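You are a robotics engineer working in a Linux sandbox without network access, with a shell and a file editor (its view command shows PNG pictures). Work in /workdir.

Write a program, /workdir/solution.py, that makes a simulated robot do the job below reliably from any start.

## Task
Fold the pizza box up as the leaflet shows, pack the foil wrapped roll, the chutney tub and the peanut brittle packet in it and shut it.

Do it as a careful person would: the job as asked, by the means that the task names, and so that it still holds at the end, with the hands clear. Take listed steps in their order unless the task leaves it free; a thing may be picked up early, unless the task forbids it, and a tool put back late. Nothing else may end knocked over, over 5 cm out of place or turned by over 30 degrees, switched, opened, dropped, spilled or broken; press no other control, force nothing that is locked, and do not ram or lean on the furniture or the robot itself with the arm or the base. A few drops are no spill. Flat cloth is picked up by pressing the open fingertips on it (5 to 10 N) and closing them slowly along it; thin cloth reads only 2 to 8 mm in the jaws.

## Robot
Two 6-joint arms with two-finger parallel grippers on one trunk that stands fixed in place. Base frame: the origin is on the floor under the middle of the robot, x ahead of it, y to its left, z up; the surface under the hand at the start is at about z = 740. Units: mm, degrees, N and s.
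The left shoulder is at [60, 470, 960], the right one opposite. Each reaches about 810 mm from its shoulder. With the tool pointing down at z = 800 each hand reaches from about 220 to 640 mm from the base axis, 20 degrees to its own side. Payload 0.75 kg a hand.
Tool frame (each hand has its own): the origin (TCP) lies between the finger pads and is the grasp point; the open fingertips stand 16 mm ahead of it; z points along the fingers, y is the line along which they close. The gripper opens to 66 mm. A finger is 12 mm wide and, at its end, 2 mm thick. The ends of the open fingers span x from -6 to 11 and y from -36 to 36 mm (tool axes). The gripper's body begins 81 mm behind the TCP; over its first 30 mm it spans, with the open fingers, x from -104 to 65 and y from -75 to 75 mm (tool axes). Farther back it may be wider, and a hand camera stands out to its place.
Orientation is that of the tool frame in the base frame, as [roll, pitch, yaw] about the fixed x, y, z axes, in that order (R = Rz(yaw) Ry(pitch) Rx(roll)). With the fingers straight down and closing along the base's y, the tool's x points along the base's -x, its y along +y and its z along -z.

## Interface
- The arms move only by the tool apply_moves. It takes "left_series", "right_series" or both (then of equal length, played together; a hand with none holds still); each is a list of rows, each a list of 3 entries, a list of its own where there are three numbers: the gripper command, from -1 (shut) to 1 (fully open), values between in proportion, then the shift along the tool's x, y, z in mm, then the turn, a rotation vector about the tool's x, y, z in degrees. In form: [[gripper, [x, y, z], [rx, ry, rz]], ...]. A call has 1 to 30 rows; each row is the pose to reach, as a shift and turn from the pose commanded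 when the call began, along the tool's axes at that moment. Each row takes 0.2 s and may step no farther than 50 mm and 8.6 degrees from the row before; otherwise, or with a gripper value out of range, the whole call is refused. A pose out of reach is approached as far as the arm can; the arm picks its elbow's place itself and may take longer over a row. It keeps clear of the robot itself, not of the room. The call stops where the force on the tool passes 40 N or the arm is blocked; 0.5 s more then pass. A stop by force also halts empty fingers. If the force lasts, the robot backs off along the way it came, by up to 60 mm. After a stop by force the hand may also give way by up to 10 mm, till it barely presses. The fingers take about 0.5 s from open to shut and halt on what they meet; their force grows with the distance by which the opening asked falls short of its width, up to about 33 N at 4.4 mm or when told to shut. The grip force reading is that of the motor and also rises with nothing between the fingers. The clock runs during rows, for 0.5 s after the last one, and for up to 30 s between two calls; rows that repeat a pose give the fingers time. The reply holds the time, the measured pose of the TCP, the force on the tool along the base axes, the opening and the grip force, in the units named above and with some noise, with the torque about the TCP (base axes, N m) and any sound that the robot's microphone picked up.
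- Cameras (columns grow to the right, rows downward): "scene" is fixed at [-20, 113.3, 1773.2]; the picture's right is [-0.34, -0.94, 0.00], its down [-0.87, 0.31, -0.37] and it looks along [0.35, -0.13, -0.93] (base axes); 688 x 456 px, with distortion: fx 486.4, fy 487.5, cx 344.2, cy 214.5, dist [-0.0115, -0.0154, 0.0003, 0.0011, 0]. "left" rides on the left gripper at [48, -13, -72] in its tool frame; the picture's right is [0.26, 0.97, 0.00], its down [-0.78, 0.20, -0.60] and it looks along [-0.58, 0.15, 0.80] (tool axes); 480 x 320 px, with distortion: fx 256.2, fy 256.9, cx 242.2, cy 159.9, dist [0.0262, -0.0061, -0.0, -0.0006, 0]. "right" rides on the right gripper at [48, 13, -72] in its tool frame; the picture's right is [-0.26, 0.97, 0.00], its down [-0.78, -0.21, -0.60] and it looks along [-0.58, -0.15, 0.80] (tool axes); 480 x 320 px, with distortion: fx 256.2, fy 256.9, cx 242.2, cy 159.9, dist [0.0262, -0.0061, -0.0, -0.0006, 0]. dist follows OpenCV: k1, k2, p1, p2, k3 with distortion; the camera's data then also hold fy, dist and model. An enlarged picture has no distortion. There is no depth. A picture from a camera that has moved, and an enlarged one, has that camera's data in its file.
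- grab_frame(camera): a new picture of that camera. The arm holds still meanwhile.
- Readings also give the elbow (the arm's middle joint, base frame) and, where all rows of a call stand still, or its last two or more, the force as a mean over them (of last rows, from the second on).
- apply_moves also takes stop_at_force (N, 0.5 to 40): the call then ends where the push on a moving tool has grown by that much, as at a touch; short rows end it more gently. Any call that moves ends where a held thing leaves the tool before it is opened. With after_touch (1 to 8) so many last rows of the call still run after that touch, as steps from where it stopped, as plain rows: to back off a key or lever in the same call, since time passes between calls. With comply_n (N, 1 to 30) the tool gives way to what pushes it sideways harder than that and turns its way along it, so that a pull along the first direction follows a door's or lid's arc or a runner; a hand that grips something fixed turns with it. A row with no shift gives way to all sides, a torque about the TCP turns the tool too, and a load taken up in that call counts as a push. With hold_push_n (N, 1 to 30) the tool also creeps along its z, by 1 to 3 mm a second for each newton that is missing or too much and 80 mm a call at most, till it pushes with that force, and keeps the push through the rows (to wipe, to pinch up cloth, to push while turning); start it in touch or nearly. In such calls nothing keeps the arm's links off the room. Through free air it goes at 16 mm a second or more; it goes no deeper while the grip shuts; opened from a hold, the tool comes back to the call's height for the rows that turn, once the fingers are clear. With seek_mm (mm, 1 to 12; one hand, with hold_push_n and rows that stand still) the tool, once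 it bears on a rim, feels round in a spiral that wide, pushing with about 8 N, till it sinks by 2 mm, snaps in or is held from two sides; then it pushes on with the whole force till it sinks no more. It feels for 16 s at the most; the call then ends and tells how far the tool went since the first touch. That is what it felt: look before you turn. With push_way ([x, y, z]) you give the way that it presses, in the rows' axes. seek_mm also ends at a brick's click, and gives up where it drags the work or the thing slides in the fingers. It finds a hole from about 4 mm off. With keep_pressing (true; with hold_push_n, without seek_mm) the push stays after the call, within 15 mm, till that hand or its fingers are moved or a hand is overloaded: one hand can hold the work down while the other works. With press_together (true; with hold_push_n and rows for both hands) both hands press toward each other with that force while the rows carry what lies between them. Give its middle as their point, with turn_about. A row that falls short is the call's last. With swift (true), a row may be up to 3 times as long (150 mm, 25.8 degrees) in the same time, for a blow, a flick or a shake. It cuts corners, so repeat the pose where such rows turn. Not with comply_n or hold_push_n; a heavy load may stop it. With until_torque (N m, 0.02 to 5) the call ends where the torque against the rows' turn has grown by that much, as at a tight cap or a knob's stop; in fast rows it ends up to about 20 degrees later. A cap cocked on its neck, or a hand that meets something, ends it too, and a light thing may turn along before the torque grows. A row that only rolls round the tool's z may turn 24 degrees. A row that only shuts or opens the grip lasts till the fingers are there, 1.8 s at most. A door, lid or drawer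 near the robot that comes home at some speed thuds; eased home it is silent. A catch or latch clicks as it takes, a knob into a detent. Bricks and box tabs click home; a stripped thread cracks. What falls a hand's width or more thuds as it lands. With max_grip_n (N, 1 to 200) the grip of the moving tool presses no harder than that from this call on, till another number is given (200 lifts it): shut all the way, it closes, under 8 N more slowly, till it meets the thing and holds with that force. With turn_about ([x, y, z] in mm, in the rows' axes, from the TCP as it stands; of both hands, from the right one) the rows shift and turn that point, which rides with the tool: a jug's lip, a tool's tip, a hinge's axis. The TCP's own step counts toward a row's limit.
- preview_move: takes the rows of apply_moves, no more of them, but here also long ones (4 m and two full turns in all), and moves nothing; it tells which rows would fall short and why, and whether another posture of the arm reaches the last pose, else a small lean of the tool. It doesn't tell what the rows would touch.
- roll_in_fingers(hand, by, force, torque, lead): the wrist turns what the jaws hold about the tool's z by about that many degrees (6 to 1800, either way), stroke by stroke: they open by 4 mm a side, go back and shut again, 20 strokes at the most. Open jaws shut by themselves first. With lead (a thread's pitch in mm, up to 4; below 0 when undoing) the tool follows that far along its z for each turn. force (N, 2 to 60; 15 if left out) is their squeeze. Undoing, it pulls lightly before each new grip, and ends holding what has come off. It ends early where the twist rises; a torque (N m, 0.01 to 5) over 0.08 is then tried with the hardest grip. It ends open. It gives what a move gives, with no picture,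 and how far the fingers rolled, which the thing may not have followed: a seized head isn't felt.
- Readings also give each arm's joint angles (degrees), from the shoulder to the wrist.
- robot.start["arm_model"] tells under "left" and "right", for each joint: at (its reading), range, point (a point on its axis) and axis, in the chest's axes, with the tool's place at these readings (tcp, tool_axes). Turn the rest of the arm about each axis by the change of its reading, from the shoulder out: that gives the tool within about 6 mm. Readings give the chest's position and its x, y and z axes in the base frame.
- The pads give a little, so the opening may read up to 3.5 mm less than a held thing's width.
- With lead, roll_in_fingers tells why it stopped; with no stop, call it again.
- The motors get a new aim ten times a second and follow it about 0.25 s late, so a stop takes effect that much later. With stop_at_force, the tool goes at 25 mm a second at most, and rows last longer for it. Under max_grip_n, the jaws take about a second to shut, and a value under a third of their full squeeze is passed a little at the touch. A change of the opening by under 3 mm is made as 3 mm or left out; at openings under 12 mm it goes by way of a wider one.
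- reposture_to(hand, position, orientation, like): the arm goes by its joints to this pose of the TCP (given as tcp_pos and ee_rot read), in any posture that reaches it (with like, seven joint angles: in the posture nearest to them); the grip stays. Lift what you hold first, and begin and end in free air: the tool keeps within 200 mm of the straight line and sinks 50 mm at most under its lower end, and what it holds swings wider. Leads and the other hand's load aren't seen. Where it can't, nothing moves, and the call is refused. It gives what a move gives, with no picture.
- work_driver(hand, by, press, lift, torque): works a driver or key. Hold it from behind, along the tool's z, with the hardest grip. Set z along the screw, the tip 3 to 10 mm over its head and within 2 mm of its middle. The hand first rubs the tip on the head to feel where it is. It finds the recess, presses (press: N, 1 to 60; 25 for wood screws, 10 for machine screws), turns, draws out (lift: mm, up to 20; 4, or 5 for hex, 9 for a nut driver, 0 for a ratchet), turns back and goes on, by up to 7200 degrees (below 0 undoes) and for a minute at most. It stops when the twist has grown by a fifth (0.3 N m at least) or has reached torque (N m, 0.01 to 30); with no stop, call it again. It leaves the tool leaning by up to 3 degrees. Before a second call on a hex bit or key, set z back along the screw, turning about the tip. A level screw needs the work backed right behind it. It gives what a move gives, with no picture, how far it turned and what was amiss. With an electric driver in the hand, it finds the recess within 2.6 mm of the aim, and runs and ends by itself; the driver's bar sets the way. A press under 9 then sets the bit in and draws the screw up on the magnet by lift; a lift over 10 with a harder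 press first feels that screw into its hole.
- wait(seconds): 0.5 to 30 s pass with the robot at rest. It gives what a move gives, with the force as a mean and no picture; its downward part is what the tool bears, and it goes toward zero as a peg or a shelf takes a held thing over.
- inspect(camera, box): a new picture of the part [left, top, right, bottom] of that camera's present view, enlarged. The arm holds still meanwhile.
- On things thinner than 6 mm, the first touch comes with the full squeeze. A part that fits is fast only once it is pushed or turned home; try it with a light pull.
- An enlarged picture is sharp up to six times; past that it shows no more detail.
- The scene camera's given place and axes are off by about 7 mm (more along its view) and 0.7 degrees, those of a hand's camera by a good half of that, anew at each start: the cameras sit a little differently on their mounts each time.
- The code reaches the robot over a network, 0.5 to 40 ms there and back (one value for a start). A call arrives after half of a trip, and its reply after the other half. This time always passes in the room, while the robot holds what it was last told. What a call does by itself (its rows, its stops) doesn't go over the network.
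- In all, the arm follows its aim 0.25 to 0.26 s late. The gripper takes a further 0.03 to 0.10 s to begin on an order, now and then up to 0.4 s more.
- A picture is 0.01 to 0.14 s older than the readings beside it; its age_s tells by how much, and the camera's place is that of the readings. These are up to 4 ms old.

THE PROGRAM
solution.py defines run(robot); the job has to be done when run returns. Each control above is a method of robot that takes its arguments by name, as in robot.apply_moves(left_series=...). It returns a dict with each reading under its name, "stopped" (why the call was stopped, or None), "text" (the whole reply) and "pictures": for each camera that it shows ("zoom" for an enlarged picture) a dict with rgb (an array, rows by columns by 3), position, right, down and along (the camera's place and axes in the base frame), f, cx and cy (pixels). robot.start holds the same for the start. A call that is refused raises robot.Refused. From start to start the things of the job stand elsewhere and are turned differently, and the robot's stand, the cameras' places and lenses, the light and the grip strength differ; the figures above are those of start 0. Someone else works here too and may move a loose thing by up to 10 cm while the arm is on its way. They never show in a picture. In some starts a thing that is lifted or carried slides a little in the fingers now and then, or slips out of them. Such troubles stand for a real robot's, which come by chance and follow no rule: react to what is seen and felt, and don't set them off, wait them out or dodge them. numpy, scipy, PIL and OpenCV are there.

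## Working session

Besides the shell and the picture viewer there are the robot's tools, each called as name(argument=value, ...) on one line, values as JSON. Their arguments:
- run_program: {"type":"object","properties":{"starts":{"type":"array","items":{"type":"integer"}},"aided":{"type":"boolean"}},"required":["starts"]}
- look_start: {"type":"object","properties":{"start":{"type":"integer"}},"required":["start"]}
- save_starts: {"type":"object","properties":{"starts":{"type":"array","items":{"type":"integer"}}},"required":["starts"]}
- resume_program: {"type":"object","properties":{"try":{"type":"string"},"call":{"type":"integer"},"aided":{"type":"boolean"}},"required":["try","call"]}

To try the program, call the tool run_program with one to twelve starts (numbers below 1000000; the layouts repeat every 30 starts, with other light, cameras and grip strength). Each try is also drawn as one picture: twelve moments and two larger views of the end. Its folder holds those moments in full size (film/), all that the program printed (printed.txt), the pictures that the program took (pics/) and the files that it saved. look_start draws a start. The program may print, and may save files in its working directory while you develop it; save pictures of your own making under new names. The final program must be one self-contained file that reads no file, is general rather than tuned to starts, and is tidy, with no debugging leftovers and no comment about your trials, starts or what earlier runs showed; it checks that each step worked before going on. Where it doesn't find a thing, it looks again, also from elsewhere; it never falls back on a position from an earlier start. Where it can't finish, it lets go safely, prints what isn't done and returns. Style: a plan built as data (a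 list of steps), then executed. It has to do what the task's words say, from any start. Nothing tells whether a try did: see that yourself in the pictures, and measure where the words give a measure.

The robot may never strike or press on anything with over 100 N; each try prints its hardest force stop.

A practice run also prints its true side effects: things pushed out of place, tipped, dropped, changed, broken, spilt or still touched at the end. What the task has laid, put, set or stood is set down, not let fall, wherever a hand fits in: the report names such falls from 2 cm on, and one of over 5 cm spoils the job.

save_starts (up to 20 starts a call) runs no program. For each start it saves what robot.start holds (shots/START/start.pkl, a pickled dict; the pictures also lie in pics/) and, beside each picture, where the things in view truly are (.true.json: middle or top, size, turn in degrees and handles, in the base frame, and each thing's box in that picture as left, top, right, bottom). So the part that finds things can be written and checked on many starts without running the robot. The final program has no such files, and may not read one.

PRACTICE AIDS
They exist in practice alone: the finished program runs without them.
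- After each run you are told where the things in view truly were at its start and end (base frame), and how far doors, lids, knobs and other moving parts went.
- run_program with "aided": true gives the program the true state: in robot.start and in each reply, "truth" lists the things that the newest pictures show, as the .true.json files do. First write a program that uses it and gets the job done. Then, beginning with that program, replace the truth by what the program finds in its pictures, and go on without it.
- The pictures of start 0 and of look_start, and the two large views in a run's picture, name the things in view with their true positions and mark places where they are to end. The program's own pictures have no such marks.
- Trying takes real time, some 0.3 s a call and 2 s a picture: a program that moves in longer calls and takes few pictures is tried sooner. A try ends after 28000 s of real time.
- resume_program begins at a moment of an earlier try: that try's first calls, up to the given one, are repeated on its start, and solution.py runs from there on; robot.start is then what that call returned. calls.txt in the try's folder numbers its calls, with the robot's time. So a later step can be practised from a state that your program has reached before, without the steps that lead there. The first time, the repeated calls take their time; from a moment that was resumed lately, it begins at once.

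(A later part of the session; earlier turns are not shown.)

```bash
cd /workdir && cat $(ls -d runs/* | tail -1)/log.txt | cut -c1-200
```

```text
near side
26 press r -133,0,-2 -74,1,1 e -1,1,-2 w 59.6 0.0 | 367,-96,741 3 t0 
27 grip r -131,0,-1 -74,1,1 e -1,1,-2 w 57.3 9.1 | 
28 15 r -129,1,16 -74,1,2 e -1,1,-1 w 56.5 5.8 | ns=20 
29 held r -128,1,16 -74,1,2 e -1,1,-1 w 56.5 5.9 | 
30 back r -135,2,-1 -72,2,1 e 0,2,-2 w 63.2 0.1 | 369,-96,741 3 t0 ns=6 
31 grip r -130,1,-1 -74,1,2 e 0,1,-1 w 56.5 7.2 | 368,-96,741 3 t0 
32 26 r -123,1,26 -74,2,2 e 0,2,-1 w 54.4 7.5 | ns=38 
33 held r -122,1,26 -73,2,2 e 0,2,-1 w 54.4 7.6 | 
34 back r -135,2,-1 -71,2,2 e 1,2,-1 w 63.8 0.1 | 371,-95,742 3 t0 ns=19 
36 36 r -124,2,19 -75,3,2 e -1,3,-2 w 52.1 0.2 | 369,-94,741 3 t0 ns=36 
37 61 r -116,2,30 -76,3,3 e -3,3,-1 w 49.1 6.3 | ns=52 
38 95 r -113,4,30 -74,5,3 e -8,5,5 w 47.7 10.4 | 372,-93,741 3 t0 
39 120 r -104,8,34 -69,9,3 e -9,8,11 w 47.2 8.3 | 376,-90,741 3 t0 ns=58 
STOP 40 stopped in row 1 (right hand): the force on the tool passed its limit at 40 N (the readings are from after the stop); the commanded pose is now the measured one
near wing
51 press r -120,-235,0 -61,-235,2 e 0,0,-1 w 58.4 0.1 | 386,-85,742 3 t0 ns=28 
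52 grip r -116,-235,-1 -61,-235,2 e 1,0,-1 w 55.2 5.6 | 
53 15 r -113,-235,16 -61,-235,2 e 1,0,-1 w 53.1 0.0 | 
54 held r -112,-235,16 -61,-235,2 e 1,0,-1 w 52.9 0.0 | 
55 back r -121,-234,-1 -58,-235,2 e 3,0,-1 w 62.6 0.1 | 388,-84,742 3 t0 
56 grip r -117,-235,-1 -62,-235,2 e 0,0,-1 w 54.6 2.0 | 386,-85,742 3 t0 
57 26 r -107,-235,25 -62,-235,3 e 1,0,-1 w 49.8 0.1 | nw=7 
58 held r -107,-235,25 -62,-235,3 e 1,0,-1 w 49.8 0.0 | 
59 back r -120,-234,-1 -58,-235,2 e 3,0,-1 w 62.4 0.0 | 388,-85,742 3 t0 
61 44 r -109,-234,20 -62,-234,3 e 0,1,-1 w 50.4 3.6 | 387,-85,742 3 t0 nw=35 
62 72 r -97,-235,28 -62,-235,3 e 0,0,0 w 43.0 0.1 | 389,-85,742 3 t0 nw=13 
63 95 r -86,-236,20 -63,-236,3 e 0,-1,-1 w 29.2 0.1 | 390,-85,742 4 t0 
64 120 r -74,-237,17 -61,-237,4 e 1,-2,0 w 18.9 0.0 | 390,-84,742 4 t0 
66 over r -60,-238,3 -60,-238,3 e 4,-3,-2 w 0.0 14.8 | 391,-84,742 4 t0 
69 off r -102,-237,82 -62,-237,75 e -1,-2,-3 w 40.3 0.2 | 392,-82,742 4 t0 nw=11 
far side
75 press r 74,-43,2 133,-43,-1 e 1,-3,-1 w 59.0 0.0 | 391,-83,741 4 t0 
76 grip r 74,-43,1 131,-43,-1 e 1,-3,-1 w 56.9 8.6 | 
77 15 r 74,-43,2 128,-43,16 e 1,-3,-1 w 56.1 6.4 | 390,-83,741 4 t0 fs=20 
78 held r 74,-43,2 128,-43,16 e 0,-3,-1 w 56.1 5.9 | 
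79 back r 74,-43,2 136,-43,-1 e 1,-3,-1 w 62.6 0.0 | fs=6 
80 grip r 76,-43,2 131,-43,-1 e 2,-3,-1 w 55.4 4.3 | 391,-83,741 4 t0 
81 26 r 75,-44,2 124,-44,26 e 2,-4,-1 w 54.6 1.9 | fs=32 
82 held r 75,-44,2 123,-44,25 e 1,-4,-1 w 53.1 0.0 | 390,-83,741 4 t0 fs=10 
83 back r 73,-43,1 136,-43,-1 e 1,-3,-1 w 63.6 0.1 | 389,-84,741 4 t0 
85 36 r 74,-44,2 124,-44,20 e 1,-4,-1 w 52.9 5.8 | 390,-83,741 4 t0 fs=35 
86 62 r 75,-45,3 115,-45,31 e 2,-5,0 w 49.1 3.2 | 387,-84,741 3 t0 fs=49 
87 95 r 73,-46,3 111,-46,30 e 7,-6,5 w 46.8 8.4 | 382,-85,741 3 t0 
88 120 r 73,-46,3 107,-46,35 e 12,-6,11 w 46.8 8.9 | fs=55 
90 over r 73,-46,3 106,-46,36 e 14,-6,14 w 46.4 22.5 | 
93 off r 74,-45,78 113,-45,86 e 2,-5,1 w 39.9 0.1 | 379,-85,741 4 t0 fs=25 
far wing
103 press r 59,-234,2 117,-234,-1 e -2,1,-1 w 58.8 0.0 | 379,-85,742 3 t0 
104 grip r 60,-234,2 116,-234,0 e -2,1,-1 w 55.9 4.4 | 378,-85,742 3 t0 
105 15 r 59,-234,2 112,-235,15 e -3,0,-1 w 54.6 5.5 | fw=22 
106 held r 59,-234,2 112,-235,16 e -3,0,-1 w 54.4 5.4 | 
107 back r 56,-234,2 119,-234,-1 e -5,1,-1 w 62.6 0.1 | 375,-85,742 3 t0 fw=8 
108 grip r 59,-234,2 113,-234,-1 e -3,1,-1 w 54.6 0.0 | 376,-85,742 3 t0 
109 26 r 59,-235,3 104,-235,24 e -4,0,-1 w 49.1 0.1 | 
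110 held r 59,-235,3 103,-235,24 e -4,0,-1 w 48.9 0.1 | 
111 back r 57,-234,2 120,-234,-1 e -4,1,-1 w 63.0 0.1 | 375,-85,742 3 t0 
113 44 r 60,-234,2 107,-234,18 e -2,1,-1 w 49.1 2.8 | 376,-85,742 3 t0 fw=33 
114 72 r 63,-234,3 98,-234,29 e 1,1,0 w 43.5 0.1 | 374,-85,742 2 t0 fw=12 
115 95 r 64,-234,3 87,-234,20 e 1,1,-1 w 28.6 0.1 | 
116 120 r 64,-234,4 75,-234,15 e 1,1,-1 w 16.2 0.0 | 
118 over r 64,-234,3 64,-234,3 e 0,1,-2 w 0.0 0.0 | 374,-84,742 2 t0 
121 off r 62,-235,81 101,-235,88 e 1,0,3 w 39.9 0.1 | 373,-84,742 2 t0 
flap
126 press r 1,-286,2 1,-345,-1 e 1,-2,-1 w 59.4 1.5 | 373,-85,742 2 t0 
127 grip r 1,-285,2 1,-345,-1 e 1,-2,-1 w 59.2 9.0 | 
128 15 r 1,-285,2 1,-341,17 e 1,-2,0 w 57.5 8.4 | flap=25 
129 held r 1,-285,2 1,-341,17 e 1,-2,0 w 57.5 8.0 | 373,-84,742 2 t0 
130 back r 2,-284,2 3,-346,-1 e 2,0,-1 w 62.4 0.0 | 373,-83,742 2 t0 flap=10 
131 grip r 2,-284,2 2,-343,-1 e 2,-1,-1 w 58.2 8.8 | 373,-84,742 2 t0 
132 26 r 3,-286,3 2,-333,25 e 2,-1,-1 w 52.1 2.9 | 373,-83,742 2 t0 flap=49 
133 held r 3,-286,3 2,-333,26 e 2,-1,-1 w 51.9 3.1 | 
134 back r 4,-284,2 4,-347,-1 e 4,0,-1 w 62.4 0.0 | 373,-81,742 2 t0 flap=25 
136 44 r 3,-286,2 3,-332,19 e 3,0,-1 w 49.4 0.1 | 373,-82,742 2 t0 flap=49 
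137 72 r 4,-288,3 3,-324,28 e 3,-3,0 w 43.3 3.5 | 373,-81,741 2 t0 flap=66 
138 95 r 5,-289,3 4,-320,25 e 5,-7,2 w 37.6 7.7 | 373,-72,742 2 t0 flap=57 
139 120 r 6,-288,3 6,-314,30 e 6,-9,6 w 37.4 7.6 | 374,-70,742 2 t0 flap=67 
STOP 141 stopped (right hand): the force on the tool passed its limit at 40 N (the readings are from after the stop); the commanded pose is now the measured one
141 over r 11,-282,14 10,-299,33 e 10,-4,18 w 25.0 10.4 | 374,-62,742 3 t0 flap=76 
144 off r 10,-294,94 10,-333,102 e 10,-10,17 w 39.9 0.0 | 374,-67,741 3 t0 flap=37 
saved flat at call 145
```

```bash
cd /workdir && ls src runs | head -80 && cat mk.sh && wc -l src/*.py
```

```text
runs:
003_start14
004_start11
005_start28
006_start12
006_start28
007_start28
008_start28
009_start28
010_start28
011_start21
011_start4
012_start28
013_start28
014_start28
015_start28
016_start28
017_start28
018_start28
019_start28
020_start28
021_start28
022_start28
023_start28
024_start28
025_start28
026_start28
027_start28
028_start28
029_start28
030_start28
031_start28
032_start28

src:
a_geom.py
b_vision.py
c_motion.py
d_fold.py
dev.py
cd /workdir; cat src/[a-c]_*.py $(ls src/d_*.py src/e_*.py 2>/dev/null) src/dev.py ${1:-exp.py} > solution.py; python3 -m py_compile solution.py
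  217 src/a_geom.py
  281 src/b_vision.py
  157 src/c_motion.py
  151 src/d_fold.py
   89 src/dev.py
  895 total
```

```bash
cd /workdir && cat src/a_geom.py src/c_motion.py
```

```text
from collections import namedtuple

import cv2
import numpy as np
from scipy.ndimage import map_coordinates
from scipy.spatial import cKDTree
from scipy.spatial.transform import Rotation

TABLE = 740.0
CARD = 2.8
HANDS = ("left", "right")
TIP = np.array([2.5, 0.0, 16.0])      # middle of the shut fingertips, tool frame
JAW = 66.0


class Trouble(Exception):
    """A step cannot be finished."""


# ---------------------------------------------------------------- poses

def vec(*a):
    return np.array(a, float)


def unit(v):
    return np.asarray(v, float) / np.linalg.norm(v)


def rodrigues(v):
    return cv2.Rodrigues(np.asarray(v, float))[0]


def rotvec(R):
    return Rotation.from_matrix(R).as_rotvec()


def spin(axis, degrees):
    return rodrigues(np.radians(degrees) * unit(axis))


def pose(p=(0, 0, 0), R=np.eye(3)):
    T = np.eye(4)
    T[:3, :3], T[:3, 3] = R, p
    return T


def nudge(x):
    """Pose from a shift and a rotation vector."""
    return pose(x[:3], rodrigues(x[3:6]))


def hinge(point, axis, degrees):
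    R = spin(axis, degrees)
    return pose(point - R @ point, R)


def apply(T, P):
    return np.asarray(P, float) @ T[:3, :3].T + T[:3, 3]


def aim(along, camera_side):
    """Tool axes with the fingers pointing `along` and the hand's camera toward `camera_side`."""
    z = unit(along)
    x = unit(camera_side - z * (z @ camera_side))
    return np.c_[x, np.cross(z, x), z]


def blend(A, B, t):
    turn = rodrigues(t * rotvec(A[:3, :3].T @ B[:3, :3]))
    return pose(A[:3, 3] + t * (B[:3, 3] - A[:3, 3]), A[:3, :3] @ turn)


def gap(A, B):
    """Distance (mm) and angle (degrees) between two poses."""
    return np.linalg.norm(A[:3, 3] - B[:3, 3]), np.degrees(np.linalg.norm(rotvec(A[:3, :3].T @ B[:3, :3])))


X, Y, Z = np.eye(3)
DOWN = aim(-Z, -X)
inv = np.linalg.inv


# ---------------------------------------------------------------- the blank
# Box frame: origin under the middle of the floor panel, y toward the front wall, z up.

def both_halves(half):
    return half + [(-x, y) for x, y in half[::-1]]


def make_panels():
    """name -> (parent, point on the crease, crease axis, outline when flat)"""
    panels = {
        "floor": (None, None, None, both_halves([(81.5, -86.5), (81.5, 86.5)])),
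        "front": ("floor", (0, 86.5), X, both_halves([(81.5, 86.5), (82.7, 93), (82.7, 137.6)])),
        "top": ("front", (0, 137.6), X, both_halves([(78.5, 137.6), (78.5, 144.3)])),
        "inner": ("top", (0, 144.3), X, both_halves(
            [(78.5, 144.3), (75.5, 192), (62, 192), (60, 195), (30, 195), (28, 192)])),
        "back": ("floor", (0, -86.5), -X, both_halves([(81, -137.7), (81, -86.5)])),
        "lid": ("back", (0, -137.7), -X, both_halves([(77, -300), (77, -137.7)])),
        "flap": ("lid", (0, -300), -X, both_halves([(60, -343), (71.5, -300)])),
    }
    side = [(81.5, -83.2), (132, -83.2), (132, 83.2), (81.5, 83.2)]
    ear = [(84.7, 83.2), (130.2, 83.2), (130.2, 121), (120.2, 142), (84.7, 142)]
    wing = [(77, -293), (119.6, -277), (119.6, -191), (111, -175), (101, -160), (92, -150.5), (84, -145.5), (77, -144)]
    for s, name in SIDES.items():
        def put(points, sy=1):
            return [(s * x, sy * y) for x, y in points][::s * sy]
        panels[name + " side"] = ("floor", (s * 81.5, 0), -s * Y, put(side))
        panels[name + " front ear"] = (name + " side", (0, 83.2), X, put(ear))
        panels[name + " back ear"] = (name + " side", (0, -83.2), -X, put(ear, -1))
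        panels[name + " wing"] = ("lid", (s * 77, 0), -s * Y, put(wing))
    return panels


SIDES = {1: "far", -1: "near"}
PANELS = make_panels()
CREASES = list(PANELS)[1:]
SLOTS = [[(s * x, y) for x, y in [(26.5, 77), (26.5, 81.5), (63, 81.5), (63, 77)]][::s] for s in SIDES]


def panel_poses(angles):
    """Where each flat panel has gone, in the box frame, at these crease angles."""
    poses = {"floor": np.eye(4)}
    for name in CREASES:
        parent, point, axis, _ = PANELS[name]
        poses[name] = poses[parent] @ hinge(vec(*point, CARD / 2), axis, angles.get(name, 0.0))
    return poses


def carried_by(name, crease):
    return name is not None and (name == crease or carried_by(PANELS[name][0], crease))


def sample_edges():
    points, tangents, owners = [], [], []
    for i, (name, panel) in enumerate(PANELS.items()):
        for outline in [panel[3]] + (SLOTS if name == "floor" else []):
            outline = np.array(outline, float)
            for a, b in zip(outline, np.roll(outline, -1, 0)):
                n = max(1, int(np.linalg.norm(b - a) / 1.5))
                for z in (0, CARD):
                    points += [[*(a + (k + 0.5) / n * (b - a)), z] for k in range(n)]
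                    tangents += [[*unit(b - a), 0]] * n
                    owners += [i] * n
    return np.array(points), np.array(tangents), np.array(owners)


EDGE_POINTS, EDGE_TANGENTS, EDGE_OWNERS = sample_edges()
CARRIED = np.array([[carried_by(name, crease) for crease in CREASES] for name in PANELS])


# ---------------------------------------------------------------- the arms

class Chain:
    """Kinematics of one arm; joint angles in degrees."""
    USED = [0, 1, 3, 4, 5, 6]
    GIVE = vec(0.2, 0.15, 0.1, 0.57, 0.33, 0.5)             # degrees per N m
    FRICTION = vec(0.13, 0.12, 0.19, 0.19, 0.18, 0.15)      # degrees
    FRICTION_PER_LOAD = vec(0, 0.095, 0.07, 0, 0, 0)

    def __init__(self, model, chest):
        def pick(key):
            return np.array(model[key], float)[self.USED]
        self.zero, self.range = pick("at"), pick("range")
        self.points = pick("point") + chest
        self.axes = np.array([unit(a) for a in pick("axis")])
        self.tool = pose(model["tcp"] + chest, Rotation.from_matrix(np.transpose(model["tool_axes"])).as_matrix())

    def forward(self, q):
        """Tool pose, and a point on and the direction of each joint axis."""
        T, points, axes = np.eye(4), [], []
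        for point, axis, angle in zip(self.points, self.axes, q - self.zero):
            points.append(apply(T, point))
            axes.append(T[:3, :3] @ axis)
            T = T @ hinge(point, axis, angle)
        return T @ self.tool, np.array(points), np.array(axes)

    def solve(self, goal, q):
        """Joint angles near q that reach the goal, or None."""
        q = np.array(q, float)
        for _ in range(40):
            T, points, axes = self.forward(q)
            miss = np.r_[goal[:3, 3] - T[:3, 3], 200 * cv2.Rodrigues(goal[:3, :3] @ T[:3, :3].T)[0].ravel()]
            if np.linalg.norm(miss) < 0.05:
                return q
            J = np.r_[np.cross(axes, T[:3, 3] - points).T, 200 * axes.T]
            step = np.linalg.solve(J.T @ J + 10 * np.eye(6), J.T @ miss)
            q += np.degrees(step * min(1, 0.3 / np.abs(step).max()))
        return None

    def lag(self, q, push):
        """Degrees by which each joint gives under the arm's weight and a push (N) of the fingertips,
        and by which friction holds it back."""
        T, points, axes = self.forward(q)
        loads = [(points[1:3].mean(0), -7.8 * Z), (points[2:4].mean(0), -4.9 * Z), (points[3:5].mean(0), -3.9 * Z),
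                 (points[4] + 100 * T[:3, 2], -6.6 * Z), (apply(T, TIP), -push)]
        torque = vec(*(sum(np.cross(at - points[j], force) @ axes[j] for at, force in loads[max(j - 1, 0):]) / 1000
                       for j in range(6)))
        return self.GIVE * torque, self.FRICTION + self.FRICTION_PER_LOAD * np.abs(torque)

    def natural(self, goal):
        """A first guess at the elbow-up posture for a goal."""
        reach = apply(goal, (0, 0, -200)) - self.points[1]
        start = self.points[4] - self.points[1]
        swing = np.degrees(np.arctan2(np.cross(start, reach)[2], start[:2] @ reach[:2])) * self.axes[0][2]
        q = vec(self.zero[0] + swing, 30, 85, 0, 65, 0)
        T, _, axes = self.forward(q)
        q[5] = np.degrees(np.arctan2(np.cross(T[:3, 0], goal[:3, 0]) @ axes[5], T[:3, 0] @ goal[:3, 0]))
        return q

    def margin(self, q):
        """Degrees left to the nearest joint limit or to a straight elbow."""
        if q is None:
            return -90.0
        return min((q - self.range[:, 0]).min(), (self.range[:, 1] - q).min(), q[2] - 20)


# ---------------------------------------------------------------- the robot

# A waypoint: tool pose, jaw opening, push of the fingertips (N); None keeps what was.
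To = namedtuple("To", "pose jaw push by_joints", defaults=(None, None, None, False))
FREE = np.zeros(3)


def finger(R, point, width=0.0, which=0):
    """Tool pose that puts the inner end of one fingertip (which: +1, -1; 0 for the middle) at a point."""
    return pose(point - R @ (TIP + which * width / 2 * Y), R)


class Arm:
    """What one arm has been told."""

    def __init__(self, chain, q):
        self.chain, self.jaw = chain, JAW
        self.restart(q)

    def restart(self, q):
        """Go on from where the arm stands."""
        self.wanted, self.push, self.way, self.trim = q, FREE, np.zeros(6), np.zeros(6)
        self.aim = q - self.chain.lag(q, FREE)[0]
        self.sent = self.chain.forward(self.aim)[0]

    def command(self, q, push):
        """The pose to ask for so that the joints come to q in spite of load and friction."""
        give, friction = self.chain.lag(q, push)
        self.way = np.clip(self.way + (q - give - self.aim) / 0.15, -1, 1)
        self.wanted, self.push, self.aim = q, push, q - give
        return self.chain.forward(self.aim + friction * self.way + self.trim)[0]


class Body:
    """The robot, driven in true coordinates."""

    def __init__(self, robot):
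        self.robot, self.reply = robot, robot.start
        chest = np.array(robot.start["chest position"], float)
        self.chains = {h: Chain(robot.start["arm_model"][h], chest) for h in HANDS}
        self.arms = {h: Arm(self.chains[h], self.q(h)) for h in HANDS}
        for arm in self.arms.values():
            if gap(arm.sent, pose(R=DOWN))[1] < 1.5:
                arm.sent[:3, :3] = DOWN
        self.belief = Belief(self.chains)
        self.overview = View("scene", robot.start["pictures"]["scene"])

    def q(self, hand):
        return np.array(self.reply[hand + "_joint angles"], float)[Chain.USED]

    def read(self, hand):
        R = Rotation.from_euler("xyz", self.reply[hand + "_ee_rot"], degrees=True).as_matrix()
        return pose(self.reply[hand + "_tcp_pos"], R)

    def tool(self, hand):
        return self.belief.correction(hand, self.q(hand)) @ self.read(hand)

    def goal(self, hand):
        q = self.arms[hand].wanted
        return self.belief.correction(hand, q) @ self.chains[hand].forward(q)[0]

    def width(self, hand):
        return self.reply[hand + "_grip_width"]

    def felt(self, hand):
        """The force that the fingertips exert, judged by how far the joints have given."""
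        arm = self.arms[hand]
        T, points, axes = arm.chain.forward(self.q(hand))
        give = arm.chain.GIVE[:, None] * np.cross(axes, apply(T, TIP) - points) / 1000
        return arm.push + np.linalg.lstsq(give, arm.wanted - self.q(hand), rcond=None)[0]

    def posture(self, hand, goal):
        """Joint readings for a goal in the elbow-up posture, or None."""
        q = self.belief.joints_for(hand, goal, self.chains[hand].natural(goal))
        if q is not None:
            q[5] = (q[5] + 180) % 360 - 180
        return q

    def rows(self, hand, path, pace):
        """Waypoints cut into steps of (joint readings, opening, push)."""
        arm, rows = self.arms[hand], []
        here, q, jaw, push = self.goal(hand), arm.wanted, arm.jaw, arm.push
        for to in path:
            goal, new_jaw, new_push = (old if new is None else new for old, new in zip((here, jaw, push), to))
            far, turn = gap(here, goal)
            far = max(far, np.linalg.norm(new_push - push))
            if to.by_joints:
                end = self.posture(hand, goal)
                n = 1 if end is None else int(max(far / pace, np.abs(end - q).max() / 5, turn / 5)) + 1
                steps = [end] if end is None else list(np.linspace(q, end, n + 1)[1:])
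            else:
                n, steps = int(max(far / pace, turn / min(6, pace / 2))) + 1, []
                for i in range(n):
                    steps.append(q if q is None else self.belief.joints_for(hand, blend(here, goal, (i + 1) / n), q))
                    q = steps[-1]
            if min(map(arm.chain.margin, steps)) < 0:
                raise Trouble(f"the {hand} hand cannot reach {goal[:3, 3].round()}")
            shares = np.arange(1, n + 1) / n
            rows += [(step, jaw + (new_jaw - jaw) * t, push + (new_push - push) * t) for step, t in zip(steps, shares)]
            here, q, jaw, push = goal, steps[-1], new_jaw, new_push
        return rows

    def move(self, paths, pace=30.0, **options):
        """Run the hands' waypoints together."""
        plans = {h: self.rows(h, path, pace) for h, path in paths.items()}
        rows = [{h: (self.arms[h].sent, self.arms[h].jaw) for h in plans}]
        for i in range(max(map(len, plans.values()))):
            last, row = rows[-1], {}
            for h, plan in plans.items():
                q, jaw, push = plan[min(i, len(plan) - 1)]
                row[h] = self.arms[h].command(q, push), jaw
            n = int(max(np.max(np.divide(gap(last[h][0], row[h][0]), (48, 8.3))) for h in plans)) + 1
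            rows += [{h: (blend(last[h][0], row[h][0], (k + 1) / n), row[h][1]) for h in plans} for k in range(n)]
        for first in range(1, len(rows), 30):
            series = {}
            for h in plans:
                arm, series[h + "_series"] = self.arms[h], []
                back = inv(arm.sent)
                for row in rows[first:first + 30]:
                    arm.sent, arm.jaw = row[h]
                    step = back @ arm.sent
                    turn = np.degrees(rotvec(step[:3, :3]))
                    series[h + "_series"].append([float(np.clip(2 * arm.jaw / JAW - 1, -1, 1)), step[:3, 3].tolist(), turn.tolist()])
            self.reply = self.robot.apply_moves(**series, **options)
            if self.reply["stopped"]:
                for h, arm in self.arms.items():
                    arm.restart(self.q(h))
                    arm.sent = self.read(h)
                raise Trouble(self.reply["stopped"])

    def go(self, hand, *path, **options):
        self.move({hand: path}, **options)

    def settle(self, hand, within=1.2):
        """Work against friction until the hand stands at its goal."""
        arm = self.arms[hand]
        for _ in range(5):
            if np.linalg.norm(apply(self.tool(hand), TIP) - apply(self.goal(hand), TIP)) < within:
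                break
            miss = np.clip(arm.wanted - self.q(hand), -1.5, 1.5)
            arm.trim = arm.trim + 0.8 * miss
            arm.way = np.where(np.abs(miss) > 0.15, np.sign(miss), arm.way)
            self.go(hand, To())

    def picture(self, camera):
        view = View(camera, self.robot.grab_frame(camera=camera)["pictures"][camera])
        if camera != "scene":
            view.q, view.width = self.q(camera), self.width(camera)
        return view

    def enlarged(self, points, margin=10):
        """An enlarged scene picture that holds these points."""
        uv = self.overview.pixels(apply(inv(self.belief.eye(self.overview)), points))
        size = self.overview.rgb.shape[1::-1]
        box = np.r_[np.clip(uv.min(0) - margin, 0, np.subtract(size, 40)), np.clip(uv.max(0) + margin, 40, size)]
        return View("scene", self.robot.inspect(camera="scene", box=[int(b) for b in box])["pictures"]["zoom"])
```

```bash
cd /workdir && cat src/d_fold.py src/dev.py; cat exp.py 2>/dev/null | head -80
```

```text
# ---------------------------------------------------------------- folding

def polar(angle, radius=1.0):
    """Point on a panel folded by this angle, in its crease's frame."""
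    return vec(0, radius * np.cos(np.radians(angle)), radius * np.sin(np.radians(angle)))


PUSH, INWARD = 22, 3


class Folder(Body):
    def crease(self, name, station):
        """Frame at a point of a crease: x along it, y out to the unfolded panel's edge, z the way the panel rises."""
        parent, point, axis, _ = PANELS[name]
        local = pose(vec(*point, CARD / 2) + station * np.abs(axis), np.c_[axis, np.cross(Z, axis), Z])
        return self.belief.box @ panel_poses(self.belief.angles)[parent] @ local

    def straddle(self, name, station, camera_side, lean=0.0):
        """Gives the tool poses at which the jaws span a crease with the inner fingertip on the card behind it."""
        F = self.crease(name, station)
        side = np.sign(F[:3, 0] @ camera_side)
        R = spin(Y, -side * lean) @ aim(-Z, side * X)

        def at(tilt, stance, jaw, height=0.0):
            return F @ finger(spin(X, tilt) @ R, vec(0, -stance, height + CARD / 2), jaw, -np.sign(R[1, 1]))
        return at, F[:3, 1]

    def dwell(self, seconds=6.0):
        self.reply = self.robot.wait(seconds=seconds)

    def stand_astride(self, hand, at, outward, stance, length):
        """Pin the card behind a crease with one fingertip, the other just off the table beyond the panel's edge."""
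        def slant():
            across = self.tool(hand)[:3, 1]
            return np.degrees(np.arcsin(across[2] * np.sign(across @ outward)))

        level, wide = -2.4, min(JAW, length + stance + 7)
        self.go(hand, To(at(level, stance, wide, 70), wide, by_joints=True), To(at(level, stance, wide, 8)))
        self.settle(hand)
        self.go(hand, To(at(level, stance, wide)), To(push=-7 * Z), pace=6)
        self.go(hand, To(at(level, stance, length + stance), length + stance), To(), To(push=-PUSH * Z - INWARD * outward), pace=6)
        for _ in range(3):
            if abs(slant() + 2.4) < 0.35:
                break
            level -= slant() + 2.4
            self.go(hand, To(at(level, stance, length + stance)))
        tips(self, hand, 'press')
        return level

    def fold_flat_panel(self, hand, name, station, length, camera_side, stance, last_tilt, lean=0.0, lifts=(15, 26)):
        """Ratchet a panel's edge off the table, then close the jaws over it till it lies far past upright."""
        at, outward = self.straddle(name, station, camera_side, lean)
        level = self.stand_astride(hand, at, outward, stance, length)

        def stage(angle, tilt, squeeze=5.0):
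            jaw = (polar(angle, length) + stance * Y) @ polar(tilt)
            return To(at(tilt, stance, jaw - min(squeeze, 1.5)), min(JAW, jaw - squeeze))

        def carried(tilt):
            return tilt + np.degrees(np.arcsin(stance / length * np.sin(np.radians(tilt))))

        rest = self.belief.angles[name]
        for tilt in lifts:
            self.go(hand, stage(rest, level), To(), To(), max_grip_n=10)
            tips(self, hand, 'grip')
            self.go(hand, stage(rest + carried(tilt), tilt), pace=6)
            tips(self, hand, tilt)
            self.dwell(3)
            tips(self, hand, 'held')
            self.go(hand, stage(rest + carried(8), 8), stage(rest, 4, -4), stage(rest, level, -4), pace=8)
            rest = 0.6 * (rest + carried(tilt) - 12)
            tips(self, hand, 'back')
        if last_tilt:
            self.go(hand, stage(rest, level), To(), To())
            for angle, tilt in ((rest + carried(20), 20), (rest + carried(35) + 8, 35), (95, 35), (120, last_tilt)):
                self.go(hand, stage(angle, tilt), pace=5)
                tips(self, hand, int(angle))
            self.go(hand, To(at(last_tilt, stance, 7), 0), max_grip_n=25)
            self.dwell()
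            tips(self, hand, 'over')
            self.arms[hand].jaw = self.width(hand)
            self.go(hand, To(at(10, stance, 40), 40), pace=8)
        self.go(hand, To(push=FREE), To(pose(10 * Z) @ self.goal(hand)), pace=8)
        self.go(hand, To(pose(65 * Z) @ self.goal(hand)))
        tips(self, hand, 'off')

    def leaning(self, hand, lean, camera_out=True):
        """Tool axes in the box frame: jaws across the box, the hand leaning to its own side."""
        side = Y if hand == "left" else -Y
        return aim(-Z - side * np.tan(np.radians(lean)), side if camera_out else -side)

    def pin(self, hand, spot, lean=45.0, opening=60.0, force=18.0):
        """Press the box onto the table with both fingertips."""
        R, B = self.leaning(hand, lean, lean > 30), self.belief.box
        self.go(hand, To(B @ finger(R, vec(*spot, 90)), opening, by_joints=True), To(B @ finger(R, vec(*spot, 14))))
        self.go(hand, To(B @ finger(R, vec(*spot, 6))), To(push=-force * Z), pace=6)
        tips(self, hand, 'pin')

    def unpin(self, hand):
        self.go(hand, To(push=FREE), To(pose(10 * Z) @ self.goal(hand)), pace=8)
        self.go(hand, To(pose(85 * Z) @ self.goal(hand)))

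    def fold_ear(self, hand, s):
        """The outer finger turns an ear in, low down; the inner one takes over and the jaws pinch it to its wall."""
        e, B = (1 if hand == "left" else -1), self.belief.box
        R = self.leaning(hand, 25)
        root = apply(panel_poses(self.belief.angles)[SIDES[s] + " side"], (s * 94, e * 83.2, CARD / 2))

        def at(outer, inner, out, up=0.0):
            return To(B @ finger(R, root + vec(-s * (outer + inner) / 2, e * out, up)), inner - outer)

        self.go(hand, at(-15, 35, 33, 70)._replace(by_joints=True), at(-15, 35, 33))
        self.go(hand, at(10, 60, 34), at(25, 75, 26), at(31, 78, 12), at(29, 78, -6), at(19, 34, -6), pace=7)
        self.go(hand, at(18, 33, 12), at(-22, 33, 12), pace=4)
        tips(self, hand, 'swap')
        self.go(hand, at(-23, 38, -8), at(-22, 35, -28), at(-3, 25, -30), pace=7)
        self.dwell()
        tips(self, hand, 'pinch')
        self.go(hand, at(-20, 44, -25), at(-20, 44, 8), at(-20, 44, 8, 60), pace=14)

    def roll_front(self, hand):
        """Roll the front wall up and over the ears; the jaws then close on the doubled wall."""
        B = self.belief.box

        def at(point, tilt, jaw=0.0):
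            return To(B @ finger(spin(X, -tilt) @ DOWN, point, jaw, -1), jaw)

        def on_wall(front, top, inner):
            return apply(panel_poses(dict(front=front, top=top, inner=inner))["inner"], (0, 176, -1.5))

        def spanning(angles, outer):
            """The inner fingertip on the inner wall, the outer one at this y and z."""
            across = vec(0, *outer) - on_wall(*angles)
            return at(on_wall(*angles), np.degrees(np.arctan2(-across[2], across[1])), np.linalg.norm(across))

        self.go(hand, at(vec(0, 204, 60), 30)._replace(by_joints=True), at(vec(0, 204, 8), 30))
        self.settle(hand)
        self.go(hand, at(vec(0, 204, 3), 30), To(push=-2 * Z), To(), at(vec(0, 176, 3), 30), pace=6)
        tips(self, hand, 'under')
        self.go(hand, at(on_wall(0, 2, 30), 30)._replace(push=FREE), at(on_wall(20, 14, 38), 35), at(on_wall(40, 16, 45), 45), pace=8)
        tips(self, hand, 'rise')
        for angles, outer in (((55, 17, 50), (142, 38)), ((75, 20, 58), (112, 35)), ((88, 28, 72), (90, 33)),
                              ((90, 45, 90), (88, 28)), ((90, 60, 105), (88, 25))):
            self.go(hand, spanning(angles, outer), pace=8)
            tips(self, hand, angles)
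        self.go(hand, at(vec(0, 78.4, 22), 0, 10)._replace(jaw=0), To(), To(), max_grip_n=30)
        tips(self, hand, 'shut')
        self.dwell(2)
        self.go(hand, To(jaw=30), To(), To(pose(70 * Z) @ self.goal(hand)))
        tips(self, hand, 'off')

# ---- dev helpers
import pickle, os
np.set_printoptions(precision=1,suppress=True,linewidth=200)
TN={'right side':'near side','left side':'far side','front wall':'front','wall top':'top','inner wall':'inner','back wall':'back','lid':'lid','right front ear':'near front ear','left front ear':'far front ear','right back ear':'near back ear','left back ear':'far back ear','left lid wing':'far wing','right lid wing':'near wing','lid flap':'flap'}
def short(n): return ''.join(w[0] for w in n.split()) if ' ' in n else n
def truth(r):
    t=r.get('truth'); t=t['things'] if isinstance(t,dict) else t
    return {o['name']:o for o in t or []}
LASTA={}
def tru(r):
    T=truth(r); s=''
    if 'pizza box' in T: b=T['pizza box']; s=f"{I(b['centre'])} {(b['yaw'])%360-180:.0f} t{b['tilt']} "
    if s==LASTA.get('box'): s=''
    else: LASTA['box']=s
    for k,v in TN.items():
        if 'pizza box '+k in T and abs(T['pizza box '+k]['now']-LASTA.get(v,0))>1.5: LASTA[v]=T['pizza box '+k]['now']; s+=f"{short(v)}={LASTA[v]:.0f} "
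    return s
def LOG(*a):
    with open('log.txt','a') as f: print(*a,file=f)
class Rec:
    def __init__(s,robot): s.robot=robot; s.start=robot.start; s.Refused=robot.Refused; s.calls=[]; s.n=0; s.body=None
    def __getattr__(s,name):
        def f(**kw):
            r=getattr(s.robot,name)(**kw); s.n+=1; s.last=r
            s.calls.append((name,kw,{k:v for k,v in r.items() if k!='pictures'}))
            if r.get('stopped'): LOG('STOP',s.n,r['stopped'])
            extra=[l for l in r['text'].split('\n') if not l.startswith(('left','right','chest','time_s','taken')) and 'times; it has' not in l and not l.startswith('stop')]
            if extra: LOG('TEXT',s.n,extra)
            return r
        return f
def show(b,h,tag=''):
    B=inv(b.belief.box); p=apply(B@b.tool(h),TIP); g=apply(B@b.goal(h),TIP)
    LOG(b.robot.n,tag,h[0],'tip',p,'err',p-g,'F',B[:3,:3]@b.reply[h+'_contact_force'],'w',b.width(h),b.reply[h+'_grip_force'],'|',tru(b.reply))
def est(b):
    x=b.belief.x[Belief.BOX]; return f"est {x[:3]} {np.degrees(x[5]):.1f} "+' '.join(f"{short(k)}={v:.0f}~{b.belief.doubt(k):.0f}" for k,v in b.belief.angles.items() if abs(v)>1)
def overlay(belief,view,k=1):
    im=cv2.resize(view.rgb[...,::-1],None,fx=k,fy=k,interpolation=cv2.INTER_CUBIC); M=inv(belief.eye(view))@belief.box
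    for (n,v),T in zip(PANELS.items(),panel_poses(belief.angles).values()):
        for poly in [v[3]]+(SLOTS if n=='floor' else []):
            poly=np.array(poly); P=np.vstack([np.linspace(a,b,12) for a,b in zip(poly,np.roll(poly,-1,0))])
            Q=apply(M@T,np.c_[P,np.full(len(P),CARD)]); ok=(Q[:,2]>10)&(np.linalg.norm(Q[:,:2],axis=1)<1.5*Q[:,2]); uv=(view.pixels(Q)+.5)*k-.5
            for i in range(0,len(P)-1):
                if ok[i] and ok[i+1]: cv2.line(im,tuple((uv[i]*16).astype(int).tolist()),tuple((uv[i+1]*16).astype(int).tolist()),(0,255,0),1,cv2.LINE_AA,4)
    return im
def pack_(o):
    if type(o).__name__ in KL: return ('@',type(o).__name__,pack_({k:v for k,v in o.__dict__.items() if k!='robot'}))
    if isinstance(o,dict): return {k:pack_(v) for k,v in o.items() if k!='pictures'}
    return o
def unpack_(o):
    if isinstance(o,tuple) and len(o)==3 and isinstance(o[0],str) and o[0]=='@': c=globals()[o[1]]; x=c.__new__(c); x.__dict__.update(unpack_(o[2])); return x
    if isinstance(o,dict): return {k:unpack_(v) for k,v in o.items()}
    return o
KL=('Body','Folder','Packer','Arm','Chain','Belief','View')
def save(b,name):
    pickle.dump((pack_(b),b.robot.n),open(name+'.pkl','wb')); LOG('saved',name,'at call',b.robot.n)
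def load(robot,path,cls=None):
    d,n=pickle.load(open('/workdir/runs/'+path+'.pkl','rb')); b=unpack_(d); b.robot=robot; robot.n=n
    if cls: b.__class__=cls
    return b
def run(robot):
    r=Rec(robot)
    try: main(r)
    except Exception:
        import traceback; LOG('\n'.join(l for l in traceback.format_exc().split('\n') if l.startswith('  File') or not l.startswith(' ')))
    pickle.dump(r.calls,open('calls.pkl','wb'))
def cal(b):
    robot=b.robot; bel=b.belief
    T=truth(robot.start)['pizza box']
    bel.reset(bel.BOX,[*T['centre'][:2],TABLE,0,0,np.radians(T['yaw']%360-180)],[10,10,.2,.001,.001,.05])
    b.move(dict(left=[To(pose([350,400,1050],DOWN))],right=[To(pose([400,-600,1050],DOWN))]))
    v=b.enlarged(apply(bel.box,[[x,y,0] for x in (-135,135) for y in (-345,195)])); LOG('scene',bel.see_box(v,25),est(b))
    for h,s in (('left',1),('right',-1)):
        for p,R in (([330,20*s,920],spin(Z,-60*s)@DOWN),([330,20*s,850],spin(X,-25*s)@spin(Z,-90*s)@DOWN),([310,0,830],spin(Y,-10)@DOWN),([400,20*s,830],spin(X,-20*s)@spin(Z,-150*s)@DOWN)):
            b.go(h,To(pose(p,R)),To()); v=b.picture(h)
            LOG(h,'%.2f %.2f'%(bel.see_fingers(v,b.read(h)),bel.see_box(v,30)),b.tool(h)[:3,3]-p,b.arms[h].wanted-b.q(h),est(b))
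        b.go(h,To(pose([350,250*s,950],spin(Z,-90*s)@DOWN)))
def I(v): return ','.join(str(int(round(x))) for x in v)
def tips(b,h,tag=''):
    B=inv(b.belief.box); T=B@b.tool(h); w=b.width(h)
    LOG(b.robot.n,tag,h[0],I(apply(T,TIP+w/2*Y)),I(apply(T,TIP-w/2*Y)),'e',I(apply(T,TIP)-apply(B@b.goal(h),TIP)),'w',w,b.reply[h+'_grip_force'],'|',tru(b.reply))
def sync(b):
    T=truth(b.reply); bel=b.belief
    if 'pizza box' in T:
        o=T['pizza box']; off=getattr(b,'off',None); x=np.r_[o['centre'][:2],np.radians(o['yaw']%360-180)]
        if off is None: b.off=off=bel.x[[42,43,47]]-x
        bel.x[[42,43,47]]=x+off
    for k,v in TN.items():
        if 'pizza box '+k in T: bel.expect(v,T['pizza box '+k]['now'],1)
def main(robot):
    b=load(robot,'015_start28/cal',Folder); bel=b.belief; h='right'
    b.go('left',To(pose(100*Y)@b.goal('left')))
    def look(): b.picture('scene'); sync(b)
    look()
    for name,st,L,cs,d,t in (('near side',0,50.5,-Y,9,42),('near wing',-235,42.6,-Y,16,45),('far side',-40,50.5,-Y,9,42),('far wing',-235,42.6,-Y,16,45),('flap',0,43,-X,16,45)):
        LOG(name)
        try: b.fold_flat_panel(h,name,st,L,cs,d,t)
        except Trouble as e: b.go(h,To(jaw=66),To(pose(60*Z)@b.goal(h)))
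        look()
    save(b,'flat')
```

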